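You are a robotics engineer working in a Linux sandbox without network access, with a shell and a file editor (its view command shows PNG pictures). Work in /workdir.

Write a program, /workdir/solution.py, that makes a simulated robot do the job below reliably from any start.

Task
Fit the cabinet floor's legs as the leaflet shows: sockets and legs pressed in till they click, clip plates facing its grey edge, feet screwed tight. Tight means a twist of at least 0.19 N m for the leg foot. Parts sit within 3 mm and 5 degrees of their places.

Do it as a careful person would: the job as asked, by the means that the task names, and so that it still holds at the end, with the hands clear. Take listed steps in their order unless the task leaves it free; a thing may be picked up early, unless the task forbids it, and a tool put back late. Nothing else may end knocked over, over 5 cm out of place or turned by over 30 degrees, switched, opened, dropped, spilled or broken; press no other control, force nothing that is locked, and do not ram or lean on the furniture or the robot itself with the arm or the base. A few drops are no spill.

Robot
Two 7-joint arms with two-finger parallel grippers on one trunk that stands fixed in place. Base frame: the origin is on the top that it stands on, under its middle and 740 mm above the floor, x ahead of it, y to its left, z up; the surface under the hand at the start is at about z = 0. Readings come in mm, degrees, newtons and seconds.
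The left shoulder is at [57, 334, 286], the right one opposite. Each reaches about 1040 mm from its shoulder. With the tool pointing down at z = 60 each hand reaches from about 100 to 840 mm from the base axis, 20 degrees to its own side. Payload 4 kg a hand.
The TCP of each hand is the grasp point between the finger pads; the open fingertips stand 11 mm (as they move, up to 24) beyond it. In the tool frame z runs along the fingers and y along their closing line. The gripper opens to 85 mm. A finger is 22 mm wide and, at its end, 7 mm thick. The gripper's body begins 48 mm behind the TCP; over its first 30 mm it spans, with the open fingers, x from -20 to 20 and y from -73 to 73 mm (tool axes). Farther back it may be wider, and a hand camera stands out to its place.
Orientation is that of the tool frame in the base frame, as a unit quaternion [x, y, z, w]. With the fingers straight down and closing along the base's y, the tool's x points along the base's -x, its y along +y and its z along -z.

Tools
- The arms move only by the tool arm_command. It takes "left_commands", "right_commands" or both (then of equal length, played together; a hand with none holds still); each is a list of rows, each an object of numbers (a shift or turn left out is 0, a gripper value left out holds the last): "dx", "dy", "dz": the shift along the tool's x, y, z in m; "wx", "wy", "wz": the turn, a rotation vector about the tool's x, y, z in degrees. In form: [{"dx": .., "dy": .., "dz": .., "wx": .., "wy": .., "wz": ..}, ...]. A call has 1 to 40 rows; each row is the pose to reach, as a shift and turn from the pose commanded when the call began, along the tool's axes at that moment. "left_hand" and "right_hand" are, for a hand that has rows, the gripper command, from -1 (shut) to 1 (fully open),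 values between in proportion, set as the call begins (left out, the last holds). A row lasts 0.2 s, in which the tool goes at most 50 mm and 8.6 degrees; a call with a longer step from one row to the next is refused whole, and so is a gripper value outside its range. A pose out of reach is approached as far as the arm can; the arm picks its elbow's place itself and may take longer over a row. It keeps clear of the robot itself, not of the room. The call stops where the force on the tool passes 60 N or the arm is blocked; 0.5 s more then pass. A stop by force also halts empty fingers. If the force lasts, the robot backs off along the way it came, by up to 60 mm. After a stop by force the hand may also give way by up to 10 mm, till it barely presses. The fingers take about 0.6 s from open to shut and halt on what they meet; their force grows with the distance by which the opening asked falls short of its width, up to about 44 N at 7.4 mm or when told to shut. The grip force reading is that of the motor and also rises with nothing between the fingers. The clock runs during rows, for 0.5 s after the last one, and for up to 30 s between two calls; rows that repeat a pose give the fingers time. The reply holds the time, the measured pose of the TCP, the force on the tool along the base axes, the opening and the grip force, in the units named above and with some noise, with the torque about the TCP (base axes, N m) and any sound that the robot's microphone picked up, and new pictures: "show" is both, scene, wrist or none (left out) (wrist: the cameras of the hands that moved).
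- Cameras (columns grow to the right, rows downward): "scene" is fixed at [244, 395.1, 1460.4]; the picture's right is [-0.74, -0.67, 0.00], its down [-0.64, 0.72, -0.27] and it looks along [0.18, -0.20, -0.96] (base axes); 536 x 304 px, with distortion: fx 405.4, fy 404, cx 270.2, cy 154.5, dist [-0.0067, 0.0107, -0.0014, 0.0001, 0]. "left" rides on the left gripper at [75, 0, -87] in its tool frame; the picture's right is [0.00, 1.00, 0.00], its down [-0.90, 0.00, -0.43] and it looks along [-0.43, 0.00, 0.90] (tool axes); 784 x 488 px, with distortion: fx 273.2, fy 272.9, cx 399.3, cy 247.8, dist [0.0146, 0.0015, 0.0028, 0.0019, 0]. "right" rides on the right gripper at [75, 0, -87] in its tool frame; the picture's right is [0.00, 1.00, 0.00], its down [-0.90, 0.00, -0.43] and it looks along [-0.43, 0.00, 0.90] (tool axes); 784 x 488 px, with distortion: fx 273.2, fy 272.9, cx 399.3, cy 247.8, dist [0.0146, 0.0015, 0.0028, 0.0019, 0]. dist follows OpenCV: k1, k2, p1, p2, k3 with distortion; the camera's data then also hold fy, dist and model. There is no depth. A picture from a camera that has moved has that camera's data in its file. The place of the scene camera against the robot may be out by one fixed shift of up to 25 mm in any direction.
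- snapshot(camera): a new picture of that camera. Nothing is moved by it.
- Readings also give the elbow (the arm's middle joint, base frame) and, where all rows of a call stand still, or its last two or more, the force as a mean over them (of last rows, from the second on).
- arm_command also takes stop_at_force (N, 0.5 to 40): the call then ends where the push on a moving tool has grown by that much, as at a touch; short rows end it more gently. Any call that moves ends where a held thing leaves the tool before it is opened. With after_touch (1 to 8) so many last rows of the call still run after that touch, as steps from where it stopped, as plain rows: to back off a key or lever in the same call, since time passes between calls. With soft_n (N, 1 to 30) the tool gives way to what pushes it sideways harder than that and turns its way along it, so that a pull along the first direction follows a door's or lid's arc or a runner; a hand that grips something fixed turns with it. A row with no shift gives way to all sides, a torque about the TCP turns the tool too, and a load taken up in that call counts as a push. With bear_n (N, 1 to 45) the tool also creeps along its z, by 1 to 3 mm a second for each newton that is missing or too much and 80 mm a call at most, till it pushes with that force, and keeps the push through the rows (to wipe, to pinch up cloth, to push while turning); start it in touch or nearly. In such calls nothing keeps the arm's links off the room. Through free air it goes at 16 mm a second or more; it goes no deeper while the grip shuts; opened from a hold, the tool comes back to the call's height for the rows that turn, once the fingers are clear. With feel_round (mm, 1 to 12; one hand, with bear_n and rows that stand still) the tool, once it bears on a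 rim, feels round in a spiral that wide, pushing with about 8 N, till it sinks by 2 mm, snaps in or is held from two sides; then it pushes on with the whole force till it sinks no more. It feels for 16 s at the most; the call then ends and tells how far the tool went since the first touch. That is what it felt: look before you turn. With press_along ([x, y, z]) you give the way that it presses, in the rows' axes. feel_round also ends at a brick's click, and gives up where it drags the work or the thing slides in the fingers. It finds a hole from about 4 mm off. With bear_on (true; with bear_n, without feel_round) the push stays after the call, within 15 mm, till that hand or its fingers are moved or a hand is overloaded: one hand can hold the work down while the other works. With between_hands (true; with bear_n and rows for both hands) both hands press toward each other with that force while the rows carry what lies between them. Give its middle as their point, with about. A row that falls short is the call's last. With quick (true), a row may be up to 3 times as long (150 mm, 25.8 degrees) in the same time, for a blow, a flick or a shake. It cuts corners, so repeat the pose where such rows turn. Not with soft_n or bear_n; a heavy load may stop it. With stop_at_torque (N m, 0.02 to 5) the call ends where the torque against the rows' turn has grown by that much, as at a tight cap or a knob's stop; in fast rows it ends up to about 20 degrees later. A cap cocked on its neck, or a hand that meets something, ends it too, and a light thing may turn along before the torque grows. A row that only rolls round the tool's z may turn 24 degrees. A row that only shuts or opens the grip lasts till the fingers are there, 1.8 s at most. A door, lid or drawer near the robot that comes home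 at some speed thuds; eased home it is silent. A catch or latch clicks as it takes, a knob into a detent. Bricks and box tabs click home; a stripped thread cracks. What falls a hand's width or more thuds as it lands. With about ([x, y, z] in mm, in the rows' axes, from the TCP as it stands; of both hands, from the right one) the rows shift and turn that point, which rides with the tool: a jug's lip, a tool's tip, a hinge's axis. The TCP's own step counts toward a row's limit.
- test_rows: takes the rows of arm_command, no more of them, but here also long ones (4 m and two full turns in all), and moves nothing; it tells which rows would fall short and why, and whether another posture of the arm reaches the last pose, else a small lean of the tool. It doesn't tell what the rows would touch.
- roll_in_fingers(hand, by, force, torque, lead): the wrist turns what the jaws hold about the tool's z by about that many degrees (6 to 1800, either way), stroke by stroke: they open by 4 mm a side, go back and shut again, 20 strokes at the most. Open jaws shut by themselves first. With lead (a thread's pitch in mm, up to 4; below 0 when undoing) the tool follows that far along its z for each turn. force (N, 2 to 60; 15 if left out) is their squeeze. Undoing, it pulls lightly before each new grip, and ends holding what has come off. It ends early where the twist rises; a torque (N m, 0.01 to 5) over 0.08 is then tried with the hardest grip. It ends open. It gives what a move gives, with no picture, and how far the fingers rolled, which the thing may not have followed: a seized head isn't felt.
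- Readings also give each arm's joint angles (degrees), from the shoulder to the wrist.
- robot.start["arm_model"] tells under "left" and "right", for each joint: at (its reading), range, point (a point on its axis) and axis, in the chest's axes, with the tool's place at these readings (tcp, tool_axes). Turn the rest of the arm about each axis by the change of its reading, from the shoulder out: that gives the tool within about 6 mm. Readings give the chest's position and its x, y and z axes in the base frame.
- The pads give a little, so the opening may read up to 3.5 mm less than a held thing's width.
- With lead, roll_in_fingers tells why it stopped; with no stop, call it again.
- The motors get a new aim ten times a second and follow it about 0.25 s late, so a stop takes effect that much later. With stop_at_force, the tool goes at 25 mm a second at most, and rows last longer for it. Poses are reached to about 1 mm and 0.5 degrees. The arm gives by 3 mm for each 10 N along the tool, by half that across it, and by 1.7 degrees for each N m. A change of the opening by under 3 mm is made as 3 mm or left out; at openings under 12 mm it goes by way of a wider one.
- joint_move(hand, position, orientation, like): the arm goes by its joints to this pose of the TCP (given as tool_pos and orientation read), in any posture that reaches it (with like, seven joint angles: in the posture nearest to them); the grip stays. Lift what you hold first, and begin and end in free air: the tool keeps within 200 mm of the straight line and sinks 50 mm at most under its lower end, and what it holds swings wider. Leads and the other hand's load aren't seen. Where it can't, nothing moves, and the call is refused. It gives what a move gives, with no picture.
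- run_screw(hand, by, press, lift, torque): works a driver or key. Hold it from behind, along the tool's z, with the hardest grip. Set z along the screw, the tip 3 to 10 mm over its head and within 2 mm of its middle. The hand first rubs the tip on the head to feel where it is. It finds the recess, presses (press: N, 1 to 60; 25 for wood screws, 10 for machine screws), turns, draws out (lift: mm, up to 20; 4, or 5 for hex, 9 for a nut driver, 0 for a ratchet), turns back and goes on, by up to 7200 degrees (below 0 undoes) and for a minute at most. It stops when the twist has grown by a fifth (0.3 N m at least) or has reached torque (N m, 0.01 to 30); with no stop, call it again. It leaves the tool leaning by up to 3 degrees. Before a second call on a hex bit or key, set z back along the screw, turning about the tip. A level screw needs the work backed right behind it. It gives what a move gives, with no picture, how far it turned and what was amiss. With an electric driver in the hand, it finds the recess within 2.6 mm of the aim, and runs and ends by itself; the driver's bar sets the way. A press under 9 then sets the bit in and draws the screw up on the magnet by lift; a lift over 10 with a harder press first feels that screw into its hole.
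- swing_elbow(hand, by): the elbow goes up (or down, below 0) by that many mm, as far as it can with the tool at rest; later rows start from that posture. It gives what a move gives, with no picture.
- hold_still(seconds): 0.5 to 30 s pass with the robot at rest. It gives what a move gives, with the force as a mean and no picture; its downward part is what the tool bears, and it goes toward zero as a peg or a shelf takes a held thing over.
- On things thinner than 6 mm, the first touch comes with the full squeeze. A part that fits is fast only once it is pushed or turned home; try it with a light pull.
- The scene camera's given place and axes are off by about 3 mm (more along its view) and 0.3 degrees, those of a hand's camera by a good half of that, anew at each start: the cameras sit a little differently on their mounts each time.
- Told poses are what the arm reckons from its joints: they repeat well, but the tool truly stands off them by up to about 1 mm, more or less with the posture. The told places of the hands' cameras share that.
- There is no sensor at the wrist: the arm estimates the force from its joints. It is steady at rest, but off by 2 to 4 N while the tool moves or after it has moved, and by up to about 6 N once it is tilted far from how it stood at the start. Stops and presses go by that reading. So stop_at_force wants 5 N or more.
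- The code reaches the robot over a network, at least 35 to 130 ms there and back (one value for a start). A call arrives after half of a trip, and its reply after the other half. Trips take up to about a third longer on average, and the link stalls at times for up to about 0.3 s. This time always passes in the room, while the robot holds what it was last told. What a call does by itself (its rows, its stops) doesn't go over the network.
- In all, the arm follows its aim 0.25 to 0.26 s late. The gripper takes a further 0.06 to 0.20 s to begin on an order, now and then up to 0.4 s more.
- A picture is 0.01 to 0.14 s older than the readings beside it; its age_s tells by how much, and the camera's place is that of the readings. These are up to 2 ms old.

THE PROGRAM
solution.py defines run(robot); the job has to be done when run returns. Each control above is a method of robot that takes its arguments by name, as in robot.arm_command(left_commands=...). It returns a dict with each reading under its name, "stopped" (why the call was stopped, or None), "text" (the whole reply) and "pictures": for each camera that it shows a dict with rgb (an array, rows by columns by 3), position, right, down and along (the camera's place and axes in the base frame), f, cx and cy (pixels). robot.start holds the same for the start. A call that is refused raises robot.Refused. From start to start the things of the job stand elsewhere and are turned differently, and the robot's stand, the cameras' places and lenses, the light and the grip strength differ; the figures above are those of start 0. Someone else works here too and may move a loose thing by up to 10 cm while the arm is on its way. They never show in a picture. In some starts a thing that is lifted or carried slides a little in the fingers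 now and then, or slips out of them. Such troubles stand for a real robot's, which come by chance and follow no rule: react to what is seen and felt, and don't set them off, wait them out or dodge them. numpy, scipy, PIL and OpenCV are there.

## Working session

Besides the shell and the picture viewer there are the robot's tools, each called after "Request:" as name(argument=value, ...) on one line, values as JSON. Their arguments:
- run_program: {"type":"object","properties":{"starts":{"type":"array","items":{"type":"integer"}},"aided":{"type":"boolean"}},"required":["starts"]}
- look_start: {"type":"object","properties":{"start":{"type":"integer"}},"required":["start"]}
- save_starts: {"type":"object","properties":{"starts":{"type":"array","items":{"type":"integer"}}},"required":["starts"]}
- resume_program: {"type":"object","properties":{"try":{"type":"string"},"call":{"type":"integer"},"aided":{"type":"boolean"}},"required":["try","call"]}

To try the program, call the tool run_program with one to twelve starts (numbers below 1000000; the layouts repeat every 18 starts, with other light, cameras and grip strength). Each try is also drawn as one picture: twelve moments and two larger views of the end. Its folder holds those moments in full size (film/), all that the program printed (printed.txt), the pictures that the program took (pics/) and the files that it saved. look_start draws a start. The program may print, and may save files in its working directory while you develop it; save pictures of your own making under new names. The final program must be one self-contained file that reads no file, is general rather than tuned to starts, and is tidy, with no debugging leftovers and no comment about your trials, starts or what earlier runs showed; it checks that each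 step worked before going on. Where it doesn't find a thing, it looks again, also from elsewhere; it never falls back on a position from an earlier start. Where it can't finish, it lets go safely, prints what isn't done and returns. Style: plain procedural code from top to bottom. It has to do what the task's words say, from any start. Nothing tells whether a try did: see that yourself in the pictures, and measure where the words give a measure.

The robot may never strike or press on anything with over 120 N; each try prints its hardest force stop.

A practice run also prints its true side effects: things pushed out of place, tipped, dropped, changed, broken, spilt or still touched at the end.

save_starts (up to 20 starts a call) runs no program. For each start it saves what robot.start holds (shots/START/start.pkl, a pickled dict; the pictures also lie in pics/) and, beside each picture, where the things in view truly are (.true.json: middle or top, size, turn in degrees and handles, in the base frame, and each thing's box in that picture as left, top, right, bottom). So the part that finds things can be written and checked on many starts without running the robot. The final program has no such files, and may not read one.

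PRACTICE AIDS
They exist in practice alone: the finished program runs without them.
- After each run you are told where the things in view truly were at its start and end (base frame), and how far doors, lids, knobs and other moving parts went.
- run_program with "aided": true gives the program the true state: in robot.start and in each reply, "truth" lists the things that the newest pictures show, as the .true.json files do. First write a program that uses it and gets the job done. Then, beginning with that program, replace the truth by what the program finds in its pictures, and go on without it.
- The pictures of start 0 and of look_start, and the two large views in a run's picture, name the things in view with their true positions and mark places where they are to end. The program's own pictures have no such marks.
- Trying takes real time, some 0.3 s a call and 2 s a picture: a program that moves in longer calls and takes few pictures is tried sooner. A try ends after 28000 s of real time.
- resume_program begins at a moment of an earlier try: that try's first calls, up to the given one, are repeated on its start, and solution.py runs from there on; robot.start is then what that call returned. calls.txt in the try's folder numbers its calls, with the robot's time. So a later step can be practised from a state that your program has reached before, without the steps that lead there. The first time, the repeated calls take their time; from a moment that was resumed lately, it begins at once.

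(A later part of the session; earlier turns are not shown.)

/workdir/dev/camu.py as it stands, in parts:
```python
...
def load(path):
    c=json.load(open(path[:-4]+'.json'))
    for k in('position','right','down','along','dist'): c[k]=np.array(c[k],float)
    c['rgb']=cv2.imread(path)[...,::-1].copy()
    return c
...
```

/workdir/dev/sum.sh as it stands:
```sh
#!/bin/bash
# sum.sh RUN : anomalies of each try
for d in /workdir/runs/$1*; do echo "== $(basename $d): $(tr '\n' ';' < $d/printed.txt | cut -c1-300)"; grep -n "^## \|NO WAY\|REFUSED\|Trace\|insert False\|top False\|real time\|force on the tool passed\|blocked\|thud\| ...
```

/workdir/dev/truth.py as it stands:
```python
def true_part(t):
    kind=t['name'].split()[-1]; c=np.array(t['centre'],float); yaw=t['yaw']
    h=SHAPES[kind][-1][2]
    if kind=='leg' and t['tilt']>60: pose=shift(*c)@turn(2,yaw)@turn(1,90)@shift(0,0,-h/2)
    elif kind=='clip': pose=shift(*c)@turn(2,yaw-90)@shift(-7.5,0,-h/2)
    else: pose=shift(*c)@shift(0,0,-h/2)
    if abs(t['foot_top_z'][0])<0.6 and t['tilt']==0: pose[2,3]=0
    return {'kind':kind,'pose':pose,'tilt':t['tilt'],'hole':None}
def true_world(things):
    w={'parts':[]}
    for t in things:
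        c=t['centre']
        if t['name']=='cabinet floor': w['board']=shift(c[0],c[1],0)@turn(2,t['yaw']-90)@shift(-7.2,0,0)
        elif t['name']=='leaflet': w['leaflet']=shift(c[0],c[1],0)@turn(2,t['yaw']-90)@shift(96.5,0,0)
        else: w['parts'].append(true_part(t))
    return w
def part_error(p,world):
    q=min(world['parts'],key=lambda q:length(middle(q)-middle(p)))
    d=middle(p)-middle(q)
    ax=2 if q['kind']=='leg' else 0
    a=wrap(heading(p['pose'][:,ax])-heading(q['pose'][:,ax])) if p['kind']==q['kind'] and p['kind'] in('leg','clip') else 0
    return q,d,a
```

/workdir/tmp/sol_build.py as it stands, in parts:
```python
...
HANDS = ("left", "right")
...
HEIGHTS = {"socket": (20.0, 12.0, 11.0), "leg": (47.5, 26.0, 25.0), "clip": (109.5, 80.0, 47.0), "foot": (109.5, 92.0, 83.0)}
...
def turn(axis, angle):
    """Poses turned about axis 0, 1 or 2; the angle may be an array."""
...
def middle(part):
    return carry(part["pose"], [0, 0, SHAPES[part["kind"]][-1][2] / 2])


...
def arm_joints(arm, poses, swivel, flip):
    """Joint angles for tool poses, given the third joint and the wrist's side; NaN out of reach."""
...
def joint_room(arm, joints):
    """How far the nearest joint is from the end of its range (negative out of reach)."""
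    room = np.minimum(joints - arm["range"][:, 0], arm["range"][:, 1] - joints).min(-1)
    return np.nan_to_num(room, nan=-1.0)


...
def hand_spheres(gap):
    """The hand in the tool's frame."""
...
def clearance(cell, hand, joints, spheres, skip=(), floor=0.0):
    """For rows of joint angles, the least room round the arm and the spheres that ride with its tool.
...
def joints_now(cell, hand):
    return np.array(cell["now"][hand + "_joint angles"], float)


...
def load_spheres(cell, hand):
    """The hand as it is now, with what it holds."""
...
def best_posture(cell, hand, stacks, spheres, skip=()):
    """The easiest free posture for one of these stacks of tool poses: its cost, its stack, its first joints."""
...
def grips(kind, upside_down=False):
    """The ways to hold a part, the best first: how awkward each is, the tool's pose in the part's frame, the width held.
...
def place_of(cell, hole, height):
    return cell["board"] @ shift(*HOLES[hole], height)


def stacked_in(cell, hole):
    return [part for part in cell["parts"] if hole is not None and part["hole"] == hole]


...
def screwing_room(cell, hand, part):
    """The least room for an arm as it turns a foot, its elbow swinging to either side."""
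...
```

Request:
run_program(starts=[26,27,31,32,34,35])

```text
start 26: the program ran to its end; ended at 2156 s after 1358 calls; force stops 0; side effects: none; picture: runs/030_start26/film.png
truly, at the start (base frame, mm): toe kick clip middle [467.0, 456.0, 9.0], turned 25.0 degrees; toe kick clip middle [316.0, 600.0, 9.0], turned -102.0 degrees; leg socket middle [89.0, 233.0, 18.0], turned 18.0 degrees; cabinet leg middle [123.0, -241.0, 16.0], turned 102.0 degrees; leg foot middle [316.0, -60.0, 21.0], turned 105.0 degrees; leg socket middle [157.0, 478.0, 18.0], turned 162.0 degrees; cabinet leg middle [414.0, -179.0, 16.0], turned 25.0 degrees; leg foot middle [220.0, -279.0, 21.0], turned 88.0 degrees; leg socket middle [505.0, 570.0, 18.0], turned -72.0 degrees; cabinet leg middle [410.0, -64.0, 16.0], turned 43.0 degrees; leg foot middle [127.0, -23.0, 21.0], turned -151.0 degrees; leg socket middle [253.0, 469.0, 18.0], turned 12.0 degrees; cabinet leg middle [350.0, -314.0, 16.0], turned 30.0 degrees; leg foot middle [89.0, 94.0, 21.0], turned 40.0 degrees; leaflet middle [650.0, 117.0, 133.0], turned -93.0 degrees; cabinet floor middle [307.0, 200.0, 10.0], turned -90.0 degrees
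truly, at the end (base frame, mm): toe kick clip middle [318.0, 239.0, 41.0], turned 120.0 degrees; toe kick clip middle [241.0, 65.0, 56.0], turned -90.0 degrees; leg socket middle [249.0, 335.0, 29.0], turned 17.0 degrees; cabinet leg middle [249.0, 335.0, 67.0], turned -135.0 degrees; leg foot middle [313.0, -59.0, 21.0], turned 102.0 degrees; leg socket middle [249.0, 65.0, 29.0], turned 169.0 degrees; cabinet leg middle [379.0, 65.0, 67.0], turned 161.0 degrees; leg foot middle [220.0, -279.0, 21.0], turned 88.0 degrees; leg socket middle [379.0, 65.0, 29.0], turned -147.0 degrees; cabinet leg middle [379.0, 335.0, 67.0], turned -30.0 degrees; leg foot middle [127.0, -23.0, 21.0], turned -151.0 degrees; leg socket middle [379.0, 335.0, 29.0], turned 57.0 degrees; cabinet leg middle [249.0, 65.0, 67.0], turned 7.0 degrees; leg foot middle [89.0, 94.0, 21.0], turned 40.0 degrees
a leg slipped out of the fingers
a clip slipped out of the fingers
not done: the clip at 1 of the holes, and the leaflet's later steps

start 27: the program ran to its end; ended at 1239 s after 452 calls; force stops 0; side effects: none; picture: runs/030_start27/film.png
truly, at the start (base frame, mm): toe kick clip middle [591.0, 503.0, 9.0], turned 136.0 degrees; toe kick clip middle [471.0, 177.0, 9.0], turned -56.0 degrees; leg socket middle [376.0, 442.0, 18.0], turned -21.0 degrees; cabinet leg middle [100.0, -128.0, 16.0], turned 48.0 degrees; leg foot middle [370.0, -306.0, 21.0], turned -11.0 degrees; leg socket middle [50.0, 495.0, 18.0], turned 33.0 degrees; cabinet leg middle [192.0, -96.0, 16.0], turned -80.0 degrees; leg foot middle [430.0, -215.0, 21.0], turned 87.0 degrees; leg socket middle [273.0, 486.0, 18.0], turned -41.0 degrees; cabinet leg middle [405.0, -77.0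, 16.0], turned 48.0 degrees; leg foot middle [285.0, -37.0, 21.0], turned -102.0 degrees; leg socket middle [315.0, 615.0, 18.0], turned 43.0 degrees; cabinet leg middle [189.0, -274.0, 16.0], turned 120.0 degrees; leg foot middle [329.0, -180.0, 21.0], turned 74.0 degrees; leaflet middle [634.0, 178.0, 133.0], turned -87.0 degrees; cabinet floor middle [307.0, 200.0, 10.0], turned -90.0 degrees
truly, at the end (base frame, mm): toe kick clip middle [240.0, 63.0, 56.0], turned -90.0 degrees; toe kick clip middle [241.0, 334.0, 56.0], turned -90.0 degrees; leg socket middle [378.0, 334.0, 29.0], turned -21.0 degrees; cabinet leg middle [248.0, 64.0, 67.0], turned -14.0 degrees; leg foot middle [248.0, 334.0, 104.0], turned -71.0 degrees; leg socket middle [248.0, 334.0, 29.0], turned -27.0 degrees; leg foot middle [248.0, 64.0, 104.0], turned 102.0 degrees; leg socket middle [248.0, 64.0, 29.0], turned 157.0 degrees; cabinet leg middle [378.0, 64.0, 67.0], turned 15.0 degrees; leg foot middle [378.0, 64.0, 104.0], turned -72.0 degrees; leg socket middle [378.0, 64.0, 29.0], turned 13.0 degrees; cabinet leg middle [248.0, 334.0, 67.0], turned -60.0 degrees; leg foot middle [378.0, 334.0, 104.0], turned -167.0 degrees
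done: sockets, legs, clips and feet are fitted

start 31: the program ran to its end; ended at 1157 s after 450 calls; force stops 0; side effects: none; picture: runs/030_start31/film.png
truly, at the start (base frame, mm): toe kick clip middle [325.0, 507.0, 9.0], turned 137.0 degrees; toe kick clip middle [238.0, 639.0, 9.0], turned -130.0 degrees; leg socket middle [122.0, 454.0, 18.0], turned 59.0 degrees; cabinet leg middle [197.0, -176.0, 16.0], turned -42.0 degrees; leg foot middle [496.0, -181.0, 21.0], turned 45.0 degrees; leg socket middle [428.0, 600.0, 18.0], turned -50.0 degrees; cabinet leg middle [295.0, -280.0, 16.0], turned 5.0 degrees; leg foot middle [124.0, 202.0, 21.0], turned 2.0 degrees; leg socket middle [232.0, 464.0, 18.0], turned 9.0 degrees; cabinet leg middle [472.0, -65.0, 16.0], turned 92.0 degrees; leg foot middle [162.0, -71.0, 21.0], turned -83.0 degrees; leg socket middle [430.0, 478.0, 18.0], turned 145.0 degrees; cabinet leg middle [256.0, -41.0, 16.0], turned 29.0 degrees; leg foot middle [393.0, -193.0, 21.0], turned -132.0 degrees; cabinet floor middle [307.0, 200.0, 10.0], turned -90.0 degrees; leaflet middle [651.0, 134.0, 133.0], turned -89.0 degrees
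truly, at the end (base frame, mm): toe kick clip middle [245.0, 340.0, 56.0], turned -92.0 degrees; toe kick clip middle [239.0, 70.0, 56.0], turned -92.0 degrees; leg socket middle [252.0, 340.0, 29.0], turned 74.0 degrees; leg foot middle [382.0, 336.0, 104.0], turned 104.0 degrees; leg socket middle [375.0, 66.0, 29.0], turned -106.0 degrees; cabinet leg middle [375.0, 66.0, 67.0], turned -40.0 degrees; leg foot middle [252.0, 340.0, 113.0], turned -15.0 degrees; leg socket middle [245.0, 70.0, 29.0], turned -7.0 degrees; cabinet leg middle [252.0, 340.0, 67.0], turned -22.0 degrees; leg foot middle [245.0, 70.0, 104.0], turned -69.0 degrees; leg socket middle [382.0, 336.0, 29.0], turned 84.0 degrees; cabinet leg middle [382.0, 336.0, 67.0], turned -39.0 degrees; leg foot middle [375.0, 66.0, 104.0], turned -89.0 degrees
a socket slipped out of the fingers
not done: the foot at 1 of the holes, and the leaflet's later steps

start 32: the program ran to its end; ended at 1209 s after 439 calls; force stops 0; side effects: none; picture: runs/030_start32/film.png
truly, at the start (base frame, mm): toe kick clip middle [251.0, 507.0, 9.0], turned 59.0 degrees; toe kick clip middle [333.0, 427.0, 9.0], turned 19.0 degrees; leg socket middle [108.0, 34.0, 18.0], turned -127.0 degrees; cabinet leg middle [345.0, -306.0, 16.0], turned 97.0 degrees; leg foot middle [157.0, -332.0, 21.0], turned 19.0 degrees; leg socket middle [162.0, 539.0, 18.0], turned 176.0 degrees; cabinet leg middle [243.0, -82.0, 16.0], turned -14.0 degrees; leg foot middle [490.0, -233.0, 21.0], turned -40.0 degrees; leg socket middle [242.0, 400.0, 18.0], turned -88.0 degrees; cabinet leg middle [128.0, -68.0, 16.0], turned 27.0 degrees; leg foot middle [127.0, -183.0, 21.0], turned 40.0 degrees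; leg socket middle [471.0, 519.0, 18.0], turned 159.0 degrees; cabinet leg middle [243.0, -234.0, 16.0], turned -44.0 degrees; leg foot middle [340.0, -189.0, 21.0], turned -122.0 degrees; leaflet middle [560.0, 130.0, 133.0], turned -86.0 degrees; cabinet floor middle [307.0, 150.0, 10.0], turned -90.0 degrees
truly, at the end (base frame, mm): toe kick clip middle [242.0, 286.0, 56.0], turned -91.0 degrees; toe kick clip middle [239.0, 17.0, 56.0], turned -92.0 degrees; leg socket middle [246.0, 16.0, 29.0], turned -98.0 degrees; cabinet leg middle [379.0, 284.0, 67.0], turned -114.0 degrees; leg foot middle [249.0, 286.0, 104.0], turned -36.0 degrees; leg socket middle [379.0, 284.0, 29.0], turned -169.0 degrees; cabinet leg middle [376.0, 14.0, 67.0], turned -46.0 degrees; leg foot middle [376.0, 14.0, 104.0], turned -26.0 degrees; leg socket middle [249.0, 286.0, 29.0], turned -88.0 degrees; cabinet leg middle [249.0, 286.0, 67.0], turned 159.0 degrees; leg foot middle [379.0, 284.0, 104.0], turned 146.0 degrees; leg socket middle [376.0, 14.0, 29.0], turned 54.0 degrees; leg foot middle [246.0, 16.0, 104.0], turned -62.0 degrees
a leg slipped out of the fingers
done: sockets, legs, clips and feet are fitted

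start 34: the program ran to its end; ended at 1667 s after 640 calls; force stops 0; side effects: none; picture: runs/030_start34/film.png
truly, at the start (base frame, mm): toe kick clip middle [500.0, 455.0, 9.0], turned 65.0 degrees; toe kick clip middle [527.0, 540.0, 9.0], turned 58.0 degrees; leg socket middle [268.0, 488.0, 18.0], turned -176.0 degrees; cabinet leg middle [328.0, -336.0, 16.0], turned 169.0 degrees; leg foot middle [170.0, -324.0, 21.0], turned 86.0 degrees; leg socket middle [157.0, 520.0, 18.0], turned 80.0 degrees; cabinet leg middle [261.0, -138.0, 16.0], turned 157.0 degrees; leg foot middle [105.0, 144.0, 21.0], turned -2.0 degrees; leg socket middle [352.0, 400.0, 18.0], turned -133.0 degrees; cabinet leg middle [443.0, -132.0, 16.0], turned -101.0 degrees; leg foot middle [26.0, -109.0, 21.0], turned -124.0 degrees; leg socket middle [319.0, 586.0, 18.0], turned 127.0 degrees; cabinet leg middle [373.0, -139.0, 16.0], turned 101.0 degrees; leg foot middle [471.0, -272.0, 21.0], turned 67.0 degrees; leaflet middle [613.0, 140.0, 133.0], turned -82.0 degrees; cabinet floor middle [307.0, 150.0, 10.0], turned -90.0 degrees
truly, at the end (base frame, mm): toe kick clip middle [246.0, 287.0, 56.0], turned -92.0 degrees; toe kick clip middle [237.0, 17.0, 56.0], turned -91.0 degrees; leg socket middle [383.0, 283.0, 29.0], turned -147.0 degrees; cabinet leg middle [383.0, 283.0, 67.0], turned 171.0 degrees; leg foot middle [253.0, 287.0, 104.0], turned 25.0 degrees; leg socket middle [253.0, 287.0, 29.0], turned -28.0 degrees; cabinet leg middle [253.0, 287.0, 67.0], turned -93.0 degrees; leg foot middle [245.0, 17.0, 104.0], turned -4.0 degrees; leg socket middle [245.0, 17.0, 29.0], turned 165.0 degrees; cabinet leg middle [375.0, 13.0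, 67.0], turned -77.0 degrees; leg foot middle [383.0, 283.0, 104.0], turned -35.0 degrees; leg socket middle [375.0, 13.0, 29.0], turned 36.0 degrees; cabinet leg middle [245.0, 17.0, 67.0], turned 13.0 degrees; leg foot middle [375.0, 13.0, 104.0], turned 112.0 degrees
a socket slipped out of the fingers
a leg slipped out of the fingers
done: sockets, legs, clips and feet are fitted

start 35: the program ran to its end; ended at 1154 s after 446 calls; force stops 0; side effects: none; picture: runs/030_start35/film.png
truly, at the start (base frame, mm): toe kick clip middle [225.0, 686.0, 9.0], turned 0.0 degrees; toe kick clip middle [462.0, 443.0, 9.0], turned 66.0 degrees; leg socket middle [246.0, 456.0, 18.0], turned 116.0 degrees; cabinet leg middle [164.0, -89.0, 16.0], turned 173.0 degrees; leg foot middle [235.0, -293.0, 21.0], turned 101.0 degrees; leg socket middle [128.0, 533.0, 18.0], turned -52.0 degrees; cabinet leg middle [455.0, -166.0, 16.0], turned 155.0 degrees; leg foot middle [106.0, 56.0, 21.0], turned -43.0 degrees; leg socket middle [355.0, 626.0, 18.0], turned 94.0 degrees; cabinet leg middle [383.0, -75.0, 16.0], turned 130.0 degrees; leg foot middle [253.0, -73.0, 21.0], turned 87.0 degrees; leg socket middle [363.0, 495.0, 18.0], turned -175.0 degrees; cabinet leg middle [169.0, -196.0, 16.0], turned 172.0 degrees; leg foot middle [362.0, -254.0, 21.0], turned -114.0 degrees; leaflet middle [641.0, 245.0, 133.0], turned -96.0 degrees; cabinet floor middle [307.0, 200.0, 10.0], turned -90.0 degrees
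truly, at the end (base frame, mm): toe kick clip middle [250.0, 339.0, 56.0], turned -93.0 degrees; toe kick clip middle [239.0, 69.0, 56.0], turned -92.0 degrees; leg socket middle [246.0, 69.0, 29.0], turned 129.0 degrees; cabinet leg middle [387.0, 333.0, 67.0], turned -52.0 degrees; leg foot middle [387.0, 333.0, 104.0], turned -155.0 degrees; leg socket middle [257.0, 338.0, 29.0], turned -70.0 degrees; cabinet leg middle [257.0, 338.0, 67.0], turned -79.0 degrees; leg foot middle [257.0, 338.0, 113.0], turned -75.0 degrees; leg socket middle [387.0, 333.0, 29.0], turned 1.0 degrees; cabinet leg middle [376.0, 63.0, 67.0], turned 147.0 degrees; leg foot middle [376.0, 63.0, 104.0], turned 115.0 degrees; leg socket middle [376.0, 63.0, 29.0], turned 138.0 degrees; cabinet leg middle [246.0, 69.0, 67.0], turned -138.0 degrees; leg foot middle [246.0, 69.0, 104.0], turned -146.0 degrees
not done: the foot at 1 of the holes, and the leaflet's later steps
```

```bash
cd /workdir && dev/sum.sh 030 170 | cut -c1-190 | awk '/^==/{n=0} n++<26'
```

```text
== 030_start26: a leg slipped out of the fingers;a clip slipped out of the fingers;not done: the clip at 1 of the holes, and the leaflet's later steps;
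201:## pick_up left socket[153.7, 477.5, 18.2] m1.37 lean 30 width 41 => FAILED
214:## pick_up left socket[156.0, 476.8, 18.2] m1.63 lean 30 width 41 => FAILED
302:## pick_up right leg[351.8, -334.3, 16.0] tilt90>34 m1.48 lean 45 width 32 => FAILED
460:## put_down left leg [3] => FAILED
522:   REFUSED joint_move right {} [28.282197224520075, 42.94888477688292, 0.0004230792669241238, 107.19755083162865, -91.11276151046147, 44.786569810869565, -0.900563933
551:## pick_up left clip[463.0, 462.2, 9.0] yaw-65.0 m1.48 lean 0 width 42 => FAILED
2356:real time 1787
== 030_start27: done: sockets, legs, clips and feet are fitted;
156:## pick_up left socket[271.5, 486.1, 18.2] m1.40 lean 15 width 41 => FAILED
169:## pick_up left socket[272.1, 486.1, 18.2] m1.68 lean 15 width 41 => FAILED
374:   REFUSED joint_move left {} [48.102304716850185, -9.680603275429633, 19.59464880076806, 139.77530017368824, 21.86025149025324, 8.637850684264258, 35.437424749799185
754:real time 938
== 030_start31: a socket slipped out of the fingers;not done: the foot at 1 of the holes, and the leaflet's later steps;
107:   # insert False lower face 39.5
227:   # insert False lower face 29.3
219:## put_down left socket [0] => FAILED
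238:   # insert False lower face 29.1
230:## put_down left socket [0] => FAILED
252:   # insert False lower face 29.0
241:## put_down left socket [0] => FAILED
442:## pick_up left leg[251.7, -41.7, 16.0] tilt90>-148 m1.46 lean 60 width 32 => FAILED
551:## pick_up left clip[319.9, 501.4, 9.0] yaw1.9 m1.49 lean 15 width 42 => FAILED
779:   # NO WAY
777:## screw_home foot hole 0 => FAILED
782:   # NO WAY
781:## screw_home foot hole 0 => FAILED
785:   # NO WAY
784:## screw_home foot hole 0 => FAILED
788:   # NO WAY
787:## screw_home foot hole 0 => FAILED
791:   # NO WAY
790:## screw_home foot hole 0 => FAILED
794:   # NO WAY
793:## screw_home foot hole 0 => FAILED
797:   # NO WAY
796:## screw_home foot hole 0 => FAILED
800:   # NO WAY
799:## screw_home foot hole 0 => FAILED
== 030_start32: a leg slipped out of the fingers;done: sockets, legs, clips and feet are fitted;
362:## pick_up right leg[129.3, -68.2, 16.0] tilt90>27 m1.51 lean 60 width 32 => FAILED
731:real time 915
== 030_start34: a socket slipped out of the fingers;a leg slipped out of the fingers;done: sockets, legs, clips and feet are fitted;
201:## put_down left socket [0] => FAILED
238:## pick_up left socket[199.3, 554.6, 18.2] tilt180>0 m1.54 lean 165 width 55 => FAILED
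344:## NO PLAN socket [0] []
572:   REFUSED joint_move left {} [-28.99158252661987, 16.859723151761386, 3.121826040483467, 132.7, 67.56721423410232, -6.315502589354018, -5.725663835833242] it found n
801:## pick_up right leg[314.7, 105.5, 36.0] tilt90>165 lean 45 width 32 => FAILED
1166:real time 1289
== 030_start35: not done: the foot at 1 of the holes, and the leaflet's later steps;
316:   REFUSED joint_move right {} [60.4717768802, 43.13989012126416, 0.0, 92.39849414872509, 105.42600232132679, -31.270154653604436, -72.62826490148261] it found no way
318:   REFUSED joint_move right {} [60.4717768802, 43.13989012126416, 0.0, 92.39849414872509, 105.42600232132679, -31.270154653604436, -72.62826490148261] it found no way
753:   # NO WAY
751:## screw_home foot hole 0 => FAILED
756:   # NO WAY
755:## screw_home foot hole 0 => FAILED
759:   # NO WAY
758:## screw_home foot hole 0 => FAILED
762:   # NO WAY
761:## screw_home foot hole 0 => FAILED
765:   # NO WAY
764:## screw_home foot hole 0 => FAILED
768:   # NO WAY
767:## screw_home foot hole 0 => FAILED
771:   # NO WAY
770:## screw_home foot hole 0 => FAILED
774:   # NO WAY
773:## screw_home foot hole 0 => FAILED
777:   # NO WAY
776:## screw_home foot hole 0 => FAILED
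780:   # NO WAY
779:## screw_home foot hole 0 => FAILED
783:   # NO WAY
782:## screw_home foot hole 0 => FAILED
786:   # NO WAY
```

```bash
cd /workdir && sed -n '762,783p' runs/030_start31/log.txt | cut -c1-200; echo; sed -n '738,757p' runs/030_start35/log.txt | cut -c1-200; echo; grep "^##" runs/030_start26/log.txt | sed -n '60,100p' | cut -c1-160
```

```text
442 t1112 arm_c l n=3 to=[-37.5, 0.0, -65.0, -0.0, -0.0, 0.0] -> [127.5, 200.7, 122.5] F [1.7, 1.3, -3.1] Tz 0.02 gap 53.6 q [35, 21, -3, 136, -13, 52, -13]  
## -> pick_up OK
## put_down left foot [0]
443 t1115 joint l  -> [256.4, 337.6, 207.3] F [2.0, -0.1, -2.5] Tz 0.05 gap 53.6 q [12, 15, 0, 119, 10, 75, 14]  
444 snap left
   # refit check_hold foot[253.5, 339.2, 181.0] m1.59 moved [0.7, -0.7, 0.7] turned [-0.4, -0.6, -0.0] share 0.60
   # refit check_hold foot[253.0, 339.5, 179.9] m1.59 moved [0.1, -0.4, -0.4] turned [1.5, 2.5, 0.0] share 0.64
   # held now foot[253.5, 339.2, 181.0] m1.59
   # board [314.2, 203.4] 178.73 share 0.72 True
445 t1117 arm_c l stop_at_=10 n=9 to=[21.0, -0.7, 38.3, -0.2, -0.8, -0.3] -> [255.5, 338.1, 162.8] F [2.6, -0.3, -0.4] Tz 0.21 gap 53.6 q [12, 21, 0, 122, 10, 67, 12]  
446 t1121 arm_c l stop_at_=8 n=18 to=[18.0, 0.0, 30.2, 0.0, 0.0, 0.0] -> [255.4, 338.4, 140.1] F [2.8, -1.0, 0.7] Tz 0.04 gap 53.6 q [12, 24, 0, 124, 11, 62, 11]  ['stopped in row 15 (left hand): TOUC
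   # insert True lower face 93.5
447 t1122 arm_c l left_han=0.62 n=1 to=[0, 0, 0, 0, 0, 0] -> [255.3, 338.4, 140.0] F [2.4, -0.9, 0.3] Tz 0.04 gap 68.8 q [12, 24, 0, 124, 11, 62, 11]  
448 t1123 arm_c l n=3 to=[-46.0, -0.1, -77.2, 0.0, -0.0, 0.0] -> [256.0, 338.2, 229.9] F [3.4, 0.0, -1.0] Tz -0.07 gap 68.8 q [12, 13, 0, 116, 10, 80, 14]  
## -> put_down OK
## screw_home foot hole 0
449 t1127 joint l  -> [239.8, 541.9, 395.2] F [3.6, -1.5, -2.1] Tz -0.09 gap 68.8 q [-48, -5, 2, 95, 0, 90, 14]  
   # NO WAY
## -> screw_home FAILED
## screw_home foot hole 0
   # NO WAY
## -> screw_home FAILED

436 snap left
   # refit check_hold foot[257.1, 336.8, 179.9] m1.62 moved [0.1, 0.1, 0.0] turned [-0.6, -0.9, 0.0] share 0.81
   # refit check_hold foot[258.1, 336.2, 178.8] m1.62 moved [1.1, -0.6, -1.0] turned [-2.7, -4.3, 0.0] share 0.93
   # held now foot[258.1, 336.2, 178.8] m1.62
   # board [317.0, 201.4] 177.74 share 0.82 True
437 t1110 arm_c l stop_at_=10 n=9 to=[-11.4, 1.6, 40.6, -0.1, 5.0, 0.3] -> [260.4, 336.8, 165.4] F [1.0, 1.1, 0.1] Tz -0.01 gap 53.5 q [9, 13, 0, 127, 9, 59, -163]  
438 t1112 arm_c l stop_at_=8 n=18 to=[-11.9, -0.0, 32.9, -0.0, -0.0, -0.0] -> [260.9, 336.6, 156.8] F [1.5, 1.6, 1.7] Tz 0.05 gap 53.5 q [9, 14, 0, 128, 9, 57, -164]  ['stopped in row 8 (left hand): T
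439 t1117 arm_c l bear_n=8 feel_rou=5 n=2 to=[0, 0, 0, 0, 0, 0] -> [262.6, 335.6, 139.6] F [-1.8, 1.0, -0.8] Tz -0.03 gap 53.5 q [10, 16, 0, 130, 9, 52, -164]  ['the left tool went since the first tou
440 t1118 arm_c l stop_at_=8 n=5 to=[-3.0, -0.0, 8.6, -0.0, 0.0, -0.0] -> [262.6, 335.5, 139.6] F [-1.5, 1.2, -0.1] Tz 0.02 gap 53.5 q [10, 16, 0, 130, 9, 52, -164]  ['stopped in row 3 (left hand): TO
   # insert True lower face 90.1
441 t1119 arm_c l left_han=0.62 n=1 to=[0, 0, 0, 0, 0, 0] -> [262.6, 335.5, 139.5] F [-1.0, 1.0, -0.8] Tz 0.03 gap 69.2 q [10, 16, 0, 130, 9, 52, -164]  
442 t1120 arm_c l n=3 to=[29.2, 0.1, -85.0, -0.0, 0.0, -0.0] -> [262.3, 335.3, 229.7] F [0.1, 1.4, -1.8] Tz -0.16 gap 69.2 q [10, 5, 0, 121, 8, 72, -161]  
## -> put_down OK
## screw_home foot hole 0
443 t1124 joint l  -> [239.1, 542.3, 395.9] F [0.5, 1.5, -0.3] Tz -0.11 gap 69.2 q [-48, -5, 2, 95, 0, 90, -150]  
   # NO WAY
## -> screw_home FAILED
## screw_home foot hole 0
   # NO WAY
## -> screw_home FAILED

## put_down right leg [3]
## -> put_down OK
## press_home leg hole 3
## -> press_home OK
## pick_up left clip[463.0, 462.2, 9.0] yaw-65.0 m1.48 lean 0 width 42
## -> pick_up FAILED
## pick_up left clip[323.3, 598.8, 9.0] yaw168.4 m1.36 lean 0 width 42
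## -> pick_up OK
## put_down left clip [0, 1]
## -> put_down OK
## press_home clip hole 1
## -> press_home OK
## face_front hole 1
## -> face_front OK
## pick_up left clip[494.2, 481.6, 21.0] tilt90>-145 m1.62 lean 60 width 57
## -> pick_up OK
## put_down left clip [0]
## -> put_down OK
## pick_up left clip[313.7, 245.6, 41.0] tilt90>-150 lean 60 width 57
## -> pick_up OK
## put_down left clip [0]
## -> put_down OK
## pick_up left clip[313.7, 245.6, 41.0] tilt90>-150 lean 60 width 57
## -> pick_up OK
## put_down left clip [0]
## -> put_down OK
## pick_up left clip[313.7, 245.6, 41.0] tilt90>-150 lean 60 width 57
## -> pick_up OK
## put_down left clip [0]
## -> put_down OK
## pick_up left clip[313.7, 245.6, 41.0] tilt90>-150 lean 60 width 57
## -> pick_up OK
## put_down left clip [0]
## -> put_down OK
## pick_up left clip[313.7, 245.6, 41.0] tilt90>-150 lean 60 width 57
## -> pick_up OK
## put_down left clip [0]
## -> put_down OK
## pick_up left clip[313.7, 245.6, 41.0] tilt90>-150 lean 60 width 57
## -> pick_up OK
## put_down left clip [0]
```

```bash
cd /workdir && sed -n '95,112p;195,285p' runs/030_start31/log.txt | sed -E 's/ q \[[^]]*\]//' | cut -c1-230
```

```text
43 t116 arm_c l left_han=-1.0 n=1 to=[0, 0, 0, 0, 0, 0] -> [427.6, 600.9, 39.2] F [1.7, -0.4, 0.6] Tz 0.15 gap 41.2  
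44 t117 arm_c l n=3 to=[0.0, 0.0, -75.0, 0.0, 0.0, 0.0] -> [427.4, 601.0, 114.6] F [2.5, -1.0, -0.1] Tz 0.07 gap 41.2  
## -> pick_up OK
## put_down left socket [0, 1, 2, 3]
45 t119 joint l  -> [495.3, 318.1, 111.9] F [-0.4, 1.0, -1.2] Tz 0.01 gap 41.2  
46 t122 joint l  -> [379.1, 65.5, 108.7] F [3.1, 1.2, -1.7] Tz 0.12 gap 41.2  
47 snap left
   # refit check_hold socket[378.3, 65.5, 87.3] m1.88 moved [-0.6, 0.1, -0.5] turned [-0.1, 0.1, 0.0] share 0.72
   # refit check_hold socket[378.3, 65.5, 87.2] m1.88 moved [-0.6, 0.1, -0.6] turned [-0.1, 0.2, 0.0] share 0.71
   # held now socket[378.3, 65.5, 87.3] m1.88
   # board [312.9, 199.7] -179.90 share 0.88 True
48 t124 arm_c l stop_at_=10 n=9 to=[1.3, -0.9, 42.4, 0.0, -0.1, 0.1] -> [378.6, 65.1, 79.2] F [0.8, 1.4, 0.5] Tz 0.13 gap 0.0  ['stopped in row 7 (left hand): the held thing left the tool; the commanded pose is now the measured on
   # insert False lower face 39.5
49 t125 arm_c l left_han=0.34 n=1 to=[0, 0, 0, 0, 0, 0] -> [378.4, 65.1, 79.0] F [0.6, 2.0, 0.6] Tz 0.13 gap 57.2  
50 t126 arm_c l n=3 to=[0.3, 0.5, -89.8, 0.0, -0.1, 0.1] -> [378.2, 65.1, 169.2] F [2.7, 0.7, -1.8] Tz 0.03 gap 57.2  
## -> put_down OK
## press_home socket hole 3
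51 t128 joint l  -> [377.2, 64.9, 103.3] F [1.4, 0.5, 1.0] Tz 0.12 gap 57.2  
   # board [313.3, 200.1] -179.83 share 0.92 True
99 t204 arm_c l left_han=-0.3 n=1 to=[0, 0, 0, 0, 0, 0] -> [248.3, 65.2, 103.4] F [2.5, 1.6, -1.1] Tz 0.09 gap 30.0  
100 t205 arm_c l n=1 to=[-0.3, 0.4, 8.0, -0.0, -0.0, -0.1] -> [248.7, 64.5, 96.0] F [1.9, 1.7, 2.3] Tz 0.16 gap 30.0  
101 t208 arm_c l stop_at_=8 n=12 to=[0.0, 0.0, 34.8, 0.0, 0.0, 0.0] -> [248.9, 64.3, 71.6] F [0.1, 1.2, 2.7] Tz 0.05 gap 30.0  ['stopped in row 11 (left hand): TOUCH']
   # top True proud 0.4
102 t209 arm_c l n=3 to=[0.0, 0.0, 6.0, -0.0, -0.0, -0.0] -> [248.9, 63.9, 71.3] F [-1.5, 2.9, 16.6] Tz 0.05 gap 30.8  
103 t211 arm_c l n=3 to=[0.0, 0.0, 6.0, -0.0, -0.0, -0.0] -> [248.5, 64.3, 70.5] F [-3.7, 3.7, 28.6] Tz 0.01 gap 29.6  ['heard: snap']
104 t212 arm_c l n=3 to=[-0.6, -0.1, -60.9, -0.2, 0.2, 0.1] -> [248.2, 65.1, 100.9] F [0.7, -1.0, -1.4] Tz -0.1 gap 30.0  ['stopped in row 3 (left hand): the held thing left the tool; the commanded pose is now the measured one']
105 t212 arm_c l n=1 to=[0.4, 0.8, -19.6, 0.0, -0.2, -0.0] -> [248.9, 64.7, 121.0] F [1.8, 0.1, -2.1] Tz -0.11 gap 30.0  
## -> press_home OK
## pick_up left socket[118.8, 454.1, 18.2] m1.17 lean 30 width 41
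106 t216 joint l  -> [301.2, 336.9, 111.4] F [3.7, -2.0, 0.0] Tz -0.05 gap 30.0  
107 t219 joint l  -> [137.8, 472.7, 124.5] F [4.7, -0.2, 0.8] Tz -0.42 gap 30.0  
108 t220 arm_c l left_han=0.34 n=1 to=[0, 0, 0, 0, 0, 0] -> [138.4, 473.5, 124.3] F [4.2, -0.1, 0.4] Tz -0.31 gap 57.2  
109 snap left
   #   seen socket[120.4, 453.6, 18.2] m1.47
   # again socket[120.4, 453.6, 18.2] m1.47 share 0.59
110 t222 arm_c l n=1 to=[4.5, 1.5, 14.1, -0.0, 0.0, 0.0] -> [137.4, 469.8, 109.7] F [3.7, 0.7, 0.8] Tz -0.14 gap 57.2  
111 t225 arm_c l stop_at_=10 n=14 to=[18.1, 0.0, 67.6, -0.0, -0.0, 0.0] -> [123.9, 457.4, 42.1] F [2.4, 2.1, 2.1] Tz 0.03 gap 57.2  
112 snap left
   # refit pick_up socket[121.0, 453.7, 18.4] m1.47 moved [0.6, 0.1, 0.1] turned [0.0, 0.0, 0.0] share 0.66
113 t227 arm_c l left_han=-1.0 n=1 to=[0, 0, 0, 0, 0, 0] -> [123.9, 457.5, 42.3] F [2.4, 2.2, 2.3] Tz 0.02 gap 40.8  
114 t228 arm_c l n=3 to=[-37.5, 0.0, -65.0, -0.0, -0.0, 0.0] -> [123.9, 457.2, 117.0] F [0.9, 2.1, -1.7] Tz -0.09 gap 40.4  
## -> pick_up OK
## put_down left socket [0]
115 t231 joint l  -> [252.4, 336.0, 112.6] F [1.4, 3.7, 0.5] Tz 0.3 gap 40.4  
116 snap left
   # refit check_hold socket[249.7, 334.7, 87.8] m1.47 moved [1.9, 0.0, -0.9] turned [0.0, -0.1, 0.0] share 0.30
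   # refit check_hold socket[252.1, 335.5, 87.9] m1.47 moved [4.4, 0.8, -0.8] turned [-0.5, 2.0, -0.0] share 0.32
   # held now socket[247.8, 334.7, 88.7] m1.47
   # board [314.6, 200.2] -179.80 share 0.72 True
117 t234 arm_c l stop_at_=10 n=9 to=[22.5, 0.2, 36.6, -0.0, 0.0, -0.0] -> [253.3, 336.2, 71.5] F [1.9, 0.3, 1.1] Tz 0.06 gap 40.4  ['stopped in row 9 (left hand): TOUCH']
   # insert False lower face 29.3
118 t234 arm_c l n=2 to=[-25.0, 0.2, -43.3, 0.0, 0.0, -0.0] -> [254.1, 336.5, 121.4] F [2.3, -0.1, -2.7] Tz -0.09 gap 40.4  
## -> put_down FAILED
## put_down left socket [0]
119 t236 joint l  -> [253.8, 335.2, 112.6] F [1.1, 0.1, -0.4] Tz -0.07 gap 40.4  
120 snap left
   # refit check_hold socket[250.2, 335.2, 87.5] m1.47 moved [1.1, 0.1, -1.1] turned [0.0, -0.3, 0.0] share 0.29
   # refit check_hold socket[253.4, 335.2, 85.2] m1.47 moved [4.3, 0.1, -3.4] turned [-0.0, 3.1, -0.0] share 0.28
   # held now socket[249.1, 335.2, 88.7] m1.47
   # board [314.8, 200.4] -179.79 share 0.86 True
121 t238 arm_c l stop_at_=10 n=9 to=[21.6, -0.2, 37.1, -0.0, 0.0, -0.0] -> [253.2, 335.3, 71.3] F [2.3, -0.7, 0.6] Tz 0.07 gap 40.4  ['stopped in row 9 (left hand): TOUCH']
   # insert False lower face 29.1
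122 t239 arm_c l n=2 to=[-24.9, 0.2, -43.3, 0.0, 0.0, -0.0] -> [254.1, 334.5, 121.1] F [1.5, 1.5, -3.3] Tz 0.11 gap 40.4  
## -> put_down FAILED
## put_down left socket [0]
123 t240 joint l  -> [253.9, 336.8, 112.4] F [0.4, -0.5, 1.1] Tz -0.13 gap 40.4  
124 snap left
   # refit check_hold socket[251.0, 335.9, 87.8] m1.47 moved [1.7, 0.3, -0.7] turned [-0.0, 0.0, 0.0] share 0.28
   # refit check_hold socket[253.5, 336.7, 87.8] m1.47 moved [4.2, 1.0, -0.7] turned [-0.4, 1.6, 0.0] share 0.32
   # held now socket[249.3, 335.6, 88.5] m1.47
   # board [314.6, 200.4] -179.85 share 0.75 True
125 t243 arm_c l stop_at_=10 n=9 to=[21.4, -0.1, 37.3, 0.0, -0.0, 0.1] -> [253.0, 336.2, 71.2] F [2.8, 1.2, 6.8] Tz 0.07 gap 40.4  
126 t244 arm_c l stop_at_=8 n=15 to=[14.0, -0.0, 24.3, 0.0, 0.0, 0.0] -> [253.1, 336.3, 71.3] F [3.9, 2.0, 3.5] Tz 0.13 gap 40.4  ['stopped in row 3 (left hand): TOUCH']
127 t261 arm_c l bear_n=8 feel_rou=5 n=2 to=[0, 0, 0, 0, 0, 0] -> [252.9, 338.0, 71.1] F [0.3, 4.1, 8.2] Tz 0.07 gap 40.4  ['the left tool went since the first touch: [-0.6, 1.9, 0.1]']
128 t262 arm_c l stop_at_=8 n=14 to=[14.0, 0.1, 24.2, 0.0, 0.0, -0.0] -> [252.7, 338.1, 71.1] F [1.6, -0.1, 4.3] Tz -0.08 gap 40.4  ['stopped in row 3 (left hand): TOUCH']
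   # insert False lower face 29.0
129 t263 arm_c l n=2 to=[-25.3, -0.3, -43.1, -0.0, -0.0, 0.0] -> [254.2, 337.8, 121.1] F [2.0, 3.2, -1.8] Tz 0.11 gap 40.4  
## -> put_down FAILED
## put_down left socket [0]
130 t265 joint l  -> [318.7, 202.5, 142.0] F [1.6, 2.0, 0.2] Tz 0.05 gap 40.4  
131 snap left
   # refit check_hold socket[315.7, 201.0, 117.6] m1.47 moved [1.2, 0.9, -0.4] turned [-0.0, 0.1, 0.0] share 0.35
   # refit check_hold socket[313.8, 200.0, 122.6] m1.47 moved [-0.7, -0.1, 4.5] turned [0.8, -1.5, -0.0] share 0.40
   # held now socket[314.5, 200.1, 118.1] m1.47
132 t269 arm_c l stop_at_=10 n=14 to=[33.9, -0.0, 59.0, -0.0, 0.0, 0.0] -> [318.5, 202.7, 79.6] F [0.5, 1.1, 0.6] Tz 0.14 gap 40.4  ['stopped in row 14 (left hand): TOUCH']
133 t270 arm_c l left_han=0.34 n=1 to=[0, 0, 0, 0, 0, 0] -> [318.3, 202.8, 79.6] F [0.6, 1.4, 0.2] Tz 0.16 gap 56.8  
134 t271 arm_c l n=4 to=[-45.6, -0.1, -77.6, 0.1, 0.4, -0.1] -> [317.9, 202.8, 170.8] F [1.9, -0.6, -0.7] Tz -0.14 gap 56.8  
## -> put_down OK
## pick_up left socket[314.6, 200.4, 38.2] lean 15 width 41
135 t274 joint l  -> [321.2, 188.9, 146.3] F [2.1, 1.2, -1.6] Tz 0.18 gap 56.8  
136 t275 arm_c l left_han=0.34 n=1 to=[0, 0, 0, 0, 0, 0] -> [321.2, 189.0, 146.1] F [2.1, 1.2, -1.6] Tz 0.17 gap 56.8  
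137 snap left
   #   seen socket[313.7, 201.1, 38.2] m1.66
   #   seen foot[123.1, 201.5, 20.3] m1.75
   # again socket[313.7, 201.1, 38.2] m1.66 share 0.81
138 t276 arm_c l n=1 to=[0.9, 0.4, 15.1, 0.0, 0.0, 0.1] -> [319.6, 191.1, 131.3] F [2.0, 1.2, 0.0] Tz 0.17 gap 56.8  
139 t280 arm_c l stop_at_=10 n=14 to=[9.1, 0.0, 69.4, 0.0, 0.0, -0.0] -> [315.0, 198.2, 61.5] F [3.2, -0.3, -0.1] Tz 0.19 gap 56.8  
140 snap left
   # refit pick_up socket[313.6, 201.3, 38.1] m1.66 moved [-0.1, 0.2, -0.2] turned [0.0, 0.0, 0.0] share 0.80
141 t282 arm_c l left_han=-1.0 n=1 to=[0, 0, 0, 0, 0, 0] -> [314.9, 198.3, 61.5] F [3.2, -0.3, 0.0] Tz 0.18 gap 40.4  
142 t283 arm_c l n=3 to=[-19.4, 0.0, -72.4, 0.0, 0.0, -0.0] -> [315.0, 198.6, 137.2] F [0.4, 1.6, -2.0] Tz 0.09 gap 40.4  
## -> pick_up OK
## put_down left socket [0]
143 t285 joint l  -> [251.5, 333.4, 111.7] F [4.0, 0.2, -1.0] Tz 0.14 gap 40.4  
144 snap left
   # refit check_hold socket[251.2, 333.5, 88.7] m1.66 moved [2.4, -1.5, 0.4] turned [-0.9, -1.5, -0.0] share 0.70
   # refit check_hold socket[251.7, 333.3, 88.7] m1.66 moved [2.9, -1.7, 0.4] turned [1.0, 1.7, 0.0] share 0.72
   # held now socket[251.2, 333.5, 88.7] m1.66
   # board [313.3, 202.6] -179.82 share 0.89 True
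```

```bash
cd /workdir && cat > tmp/j9.py <<'E'
exec(open('/workdir/dev/lib.py').read())
np.set_printoptions(suppress=True,linewidth=200,precision=0)
for f in ('runs/030_start31/state_0449.pkl','runs/030_start35/state_0443.pkl'):
    cell=pickle.load(open(f,'rb')); part=[p for p in cell['parts'] if p['kind']=='foot' and p['hole']==0][0]
    print(f,middle(part),{h:screwing_room(cell,h,part) for h in HANDS},cell['rest'],cell['arms']['left']['range'].tolist())
    tools = place_of(cell, part["hole"], HEIGHTS["foot"][2]) @ turn(2, np.arange(0, 360, 90)) @ grips("foot")[0][1]
    for h in HANDS:
      for sw in (-60,-30,0,30,60):
        j=arm_joints(cell['arms'][h],tools,sw,1); print(h,sw,j[0],joint_room(cell['arms'][h],j*[1,1,1,1,1,1,0]),clearance(cell,h,j,hand_spheres(70),stacked_in(cell,0)))
    upright=turn(2, np.arange(0, 360, 15)) @ turn(1, 180)
    stacks = np.stack([place_of(cell, 0, z) @ upright for z in (188,130)], axis=1)
    c,_,j=best_posture(cell,'right',stacks,hand_spheres(69),stacked_in(cell,0)); a=joints_now(cell,'right'); print(c,a,j)
    print(clearance(cell,'right',np.linspace(a,j,25),load_spheres(cell,'right'),floor=50.))
E
python3 tmp/j9.py; grep -n -A14 "screw_home foot hole 0" runs/030_start27/log.txt | cut -c1-200 | head -30
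```

```text
runs/030_start31/state_0449.pkl [252. 340. 112.] {'left': -inf, 'right': np.float64(20.362682508609254)} {'left': array([-50.,  -5.,   0.,  95.,   0.,  90.,  14.]), 'right': array([-50.,  -5.,  -0.,  95.,  -0.,  90., -14.])} [[-175.0, 175.0], [-126.0, 126.0], [-175.0, 175.0], [2.0, 145.0], [-175.0, 175.0], [-117.0, 117.0], [-175.0, 175.0]]
left -60 [-58.  10. -60. 143.  16.  33. -14.] [2. 2. 2. 2.] [62. 50. 20. 50.]
left -30 [-32.   5. -30. 144.   5.  31.  -1.] [1. 1. 1. 1.] [62. 50. 20. 50.]
left 0 [ -3.   4.   0. 145.   0.  31.   5.] [0. 0. 0. 0.] [62. 50. 20. 50.]
left 30 [ 25.   4.  30. 146.  -3.  31.   9.] [-1. -1. -1. -1.] [61. 50. 20. 50.]
left 60 [ 52.   5.  60. 146.  -8.  32.  16.] [-1. -1. -1. -1.] [59. 50. 20. 50.]
right -60 [ 86.  70.  60.  30. -55.  93. -61.] [24. 24. 24. 24.] [62. 51. 20. 51.]
right -30 [ 80.  66.  30.  29. -27.  88. -67.] [27. 27. 27. 27.] [62. 50. 20. 50.]
right 0 [ 74.  66.   0.  28.   0.  86. -75.] [26. 26. 26. 26.] [62. 50. 21. 50.]
right 30 [ 68.  68. -30.  28.  28.  88. -83.] [26. 26. 26. 26.] [62. 50. 21. 50.]
right 60 [ 64.  73. -60.  27.  56.  93. -89.] [24. 24. 24. 24.] [62. 50. 20. 50.]
221.2627418544031 [-50.  -5.   0.  95.  -0.  90. -14.] [ 74.  66.   0.  16.   0.  98. -45.]
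[174. 186. 197. 206. 214. 221. 216. 183. 153. 127. 106.  89.  78.  73.  74.  82.  96. 106. 103. 123. 149. 180. 162.  52.  32.]
runs/030_start35/state_0443.pkl [257. 339. 112.] {'left': -inf, 'right': np.float64(25.33728493304632)} {'left': array([ -50.,   -5.,    0.,   95.,    0.,   90., -150.]), 'right': array([ -50.,   -5.,   -0.,   95.,   -0.,   90., -104.])} [[-175.0, 175.0], [-126.0, 126.0], [-175.0, 175.0], [2.0, 145.0], [-175.0, 175.0], [-117.0, 117.0], [-175.0, 175.0]]
left -60 [-57.  11. -60. 143.  18.  33. -16.] [2. 2. 2. 2.] [67. 50. 25. 50.]
left -30 [-31.   6. -30. 143.   6.  32.  -2.] [2. 2. 2. 2.] [67. 50. 26. 50.]
left 0 [ -3.   5.   0. 144.   0.  31.   5.] [1. 1. 1. 1.] [67. 50. 26. 50.]
left 30 [ 25.   4.  30. 145.  -4.  32.  11.] [0. 0. 0. 0.] [66. 50. 26. 50.]
left 60 [ 51.   6.  60. 145.  -9.  32.  19.] [-0. -0. -0. -0.] [64. 50. 26. 50.]
right -60 [ 85.  70.  60.  30. -55.  94. -62.] [23. 23. 23. 23.] [67. 51. 25. 51.]
right -30 [ 80.  66.  30.  29. -27.  88. -68.] [27. 27. 27. 27.] [67. 50. 25. 50.]
right 0 [ 73.  66.   0.  28.   0.  86. -76.] [26. 26. 26. 26.] [67. 50. 25. 50.]
right 30 [ 68.  68. -30.  27.  28.  88. -83.] [25. 25. 25. 25.] [67. 50. 25. 50.]
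right 60 [ 64.  73. -60.  27.  56.  93. -89.] [24. 24. 24. 24.] [67. 50. 25. 50.]
214.3961364002994 [ -48.   -5.    1.   95.    0.   90. -104.] [73. 67.  0. 15.  0. 98. 89.]
[162. 176. 188. 199. 211. 224. 215. 178. 143. 110.  85.  69.  60.  59.  68.  87.  82.  77.  97. 122. 153. 186. 134.  58.  26.]
731:## screw_home foot hole 0
732-433 t1111 joint l  -> [239.6, 542.2, 395.4] F [2.3, -1.7, 0.5] Tz 0.01 gap 69.1 q [-49, -5, 1, 95, 0, 90, 1]  
733-434 t1115 joint r  -> [567.0, -217.4, 355.1] F [-1.3, 0.2, 0.3] Tz -0.1 gap 36.5 q [13, 29, 0, 59, 0, 92, -82]  
734-435 t1117 joint r  -> [508.4, 94.0, 284.6] F [-0.8, 1.3, 0.6] Tz -0.14 gap 36.5 q [43, 46, -1, 41, 1, 93, -86]  
735-436 t1120 joint r  -> [247.2, 333.6, 187.6] F [0.3, 0.3, 1.1] Tz -0.08 gap 36.5 q [74, 64, -1, 22, 1, 95, -89]  
736-437 snap right
737-   # board [312.7, 198.4] -179.81 share 0.74 True
738-438 t1121 arm_c r right_ha=0.62 n=1 to=[0, 0, 0, 0, 0, 0] -> [247.3, 333.5, 187.7] F [0.0, 0.2, 1.0] Tz -0.07 gap 69.1 q [74, 64, -1, 22, 1, 95, -89]  
739-439 t1122 arm_c r n=1 to=[-0.2, 0.4, 8.1, -0.0, -0.0, 0.2] -> [247.1, 332.8, 180.4] F [-0.4, 1.3, 0.1] Tz 0.07 gap 69.1 q [74, 63, -1, 24, 1, 93, -89]  
740-440 t1124 arm_c r stop_at_=10 n=9 to=[0.0, 0.0, 43.8, 0.0, 0.0, 0.0] -> [246.9, 332.6, 135.9] F [-0.3, 1.0, 1.4] Tz 0.22 gap 69.1 q [74, 64, -1, 31, 1, 85, -89]  
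741-441 t1126 arm_c r right_ha=0.06 n=1 to=[0, 0, 0, 0, 0, 0] -> [247.3, 333.6, 135.9] F [0.0, 2.0, 0.9] Tz 0.1 gap 52.8 q [74, 63, -1, 32, 1, 84, -89]  
742-442 t1185 roll_ r by=1300 force=20 torque=0.35 lead=3.0 -> [246.7, 333.6, 130.5] F [-0.8, 0.7, 0.8] Tz 0.1 gap 65.3 q [78, 63, 15, 34, -13, 84, -154]  ['fingers rolled: 790.0', 'strokes: 5']
743-443 t1224 roll_ r by=1300 force=20 torque=0.35 lead=3.0 -> [247.2, 334.0, 128.9] F [-0.2, 0.4, 0.4] Tz -0.13 gap 66.0 q [74, 64, -2, 31, 3, 85, -37]  ['fingers rolled: 270.0', 'strokes: 4', 'stopp
744-444 t1225 arm_c r right_ha=0.62 n=1 to=[0, 0, 0, 0, 0, 0] -> [247.2, 334.0, 128.9] F [-0.1, 0.4, 0.4] Tz -0.14 gap 68.9 q [74, 64, -2, 31, 3, 85, -37]  
745-445 t1226 arm_c r n=2 to=[0.2, 0.7, -40.0, -0.0, -0.0, -0.0] -> [247.3, 334.1, 168.7] F [0.1, 0.1, 0.4] Tz -0.15 gap 68.9 q [74, 64, -2, 25, 3, 91, -37]  
```

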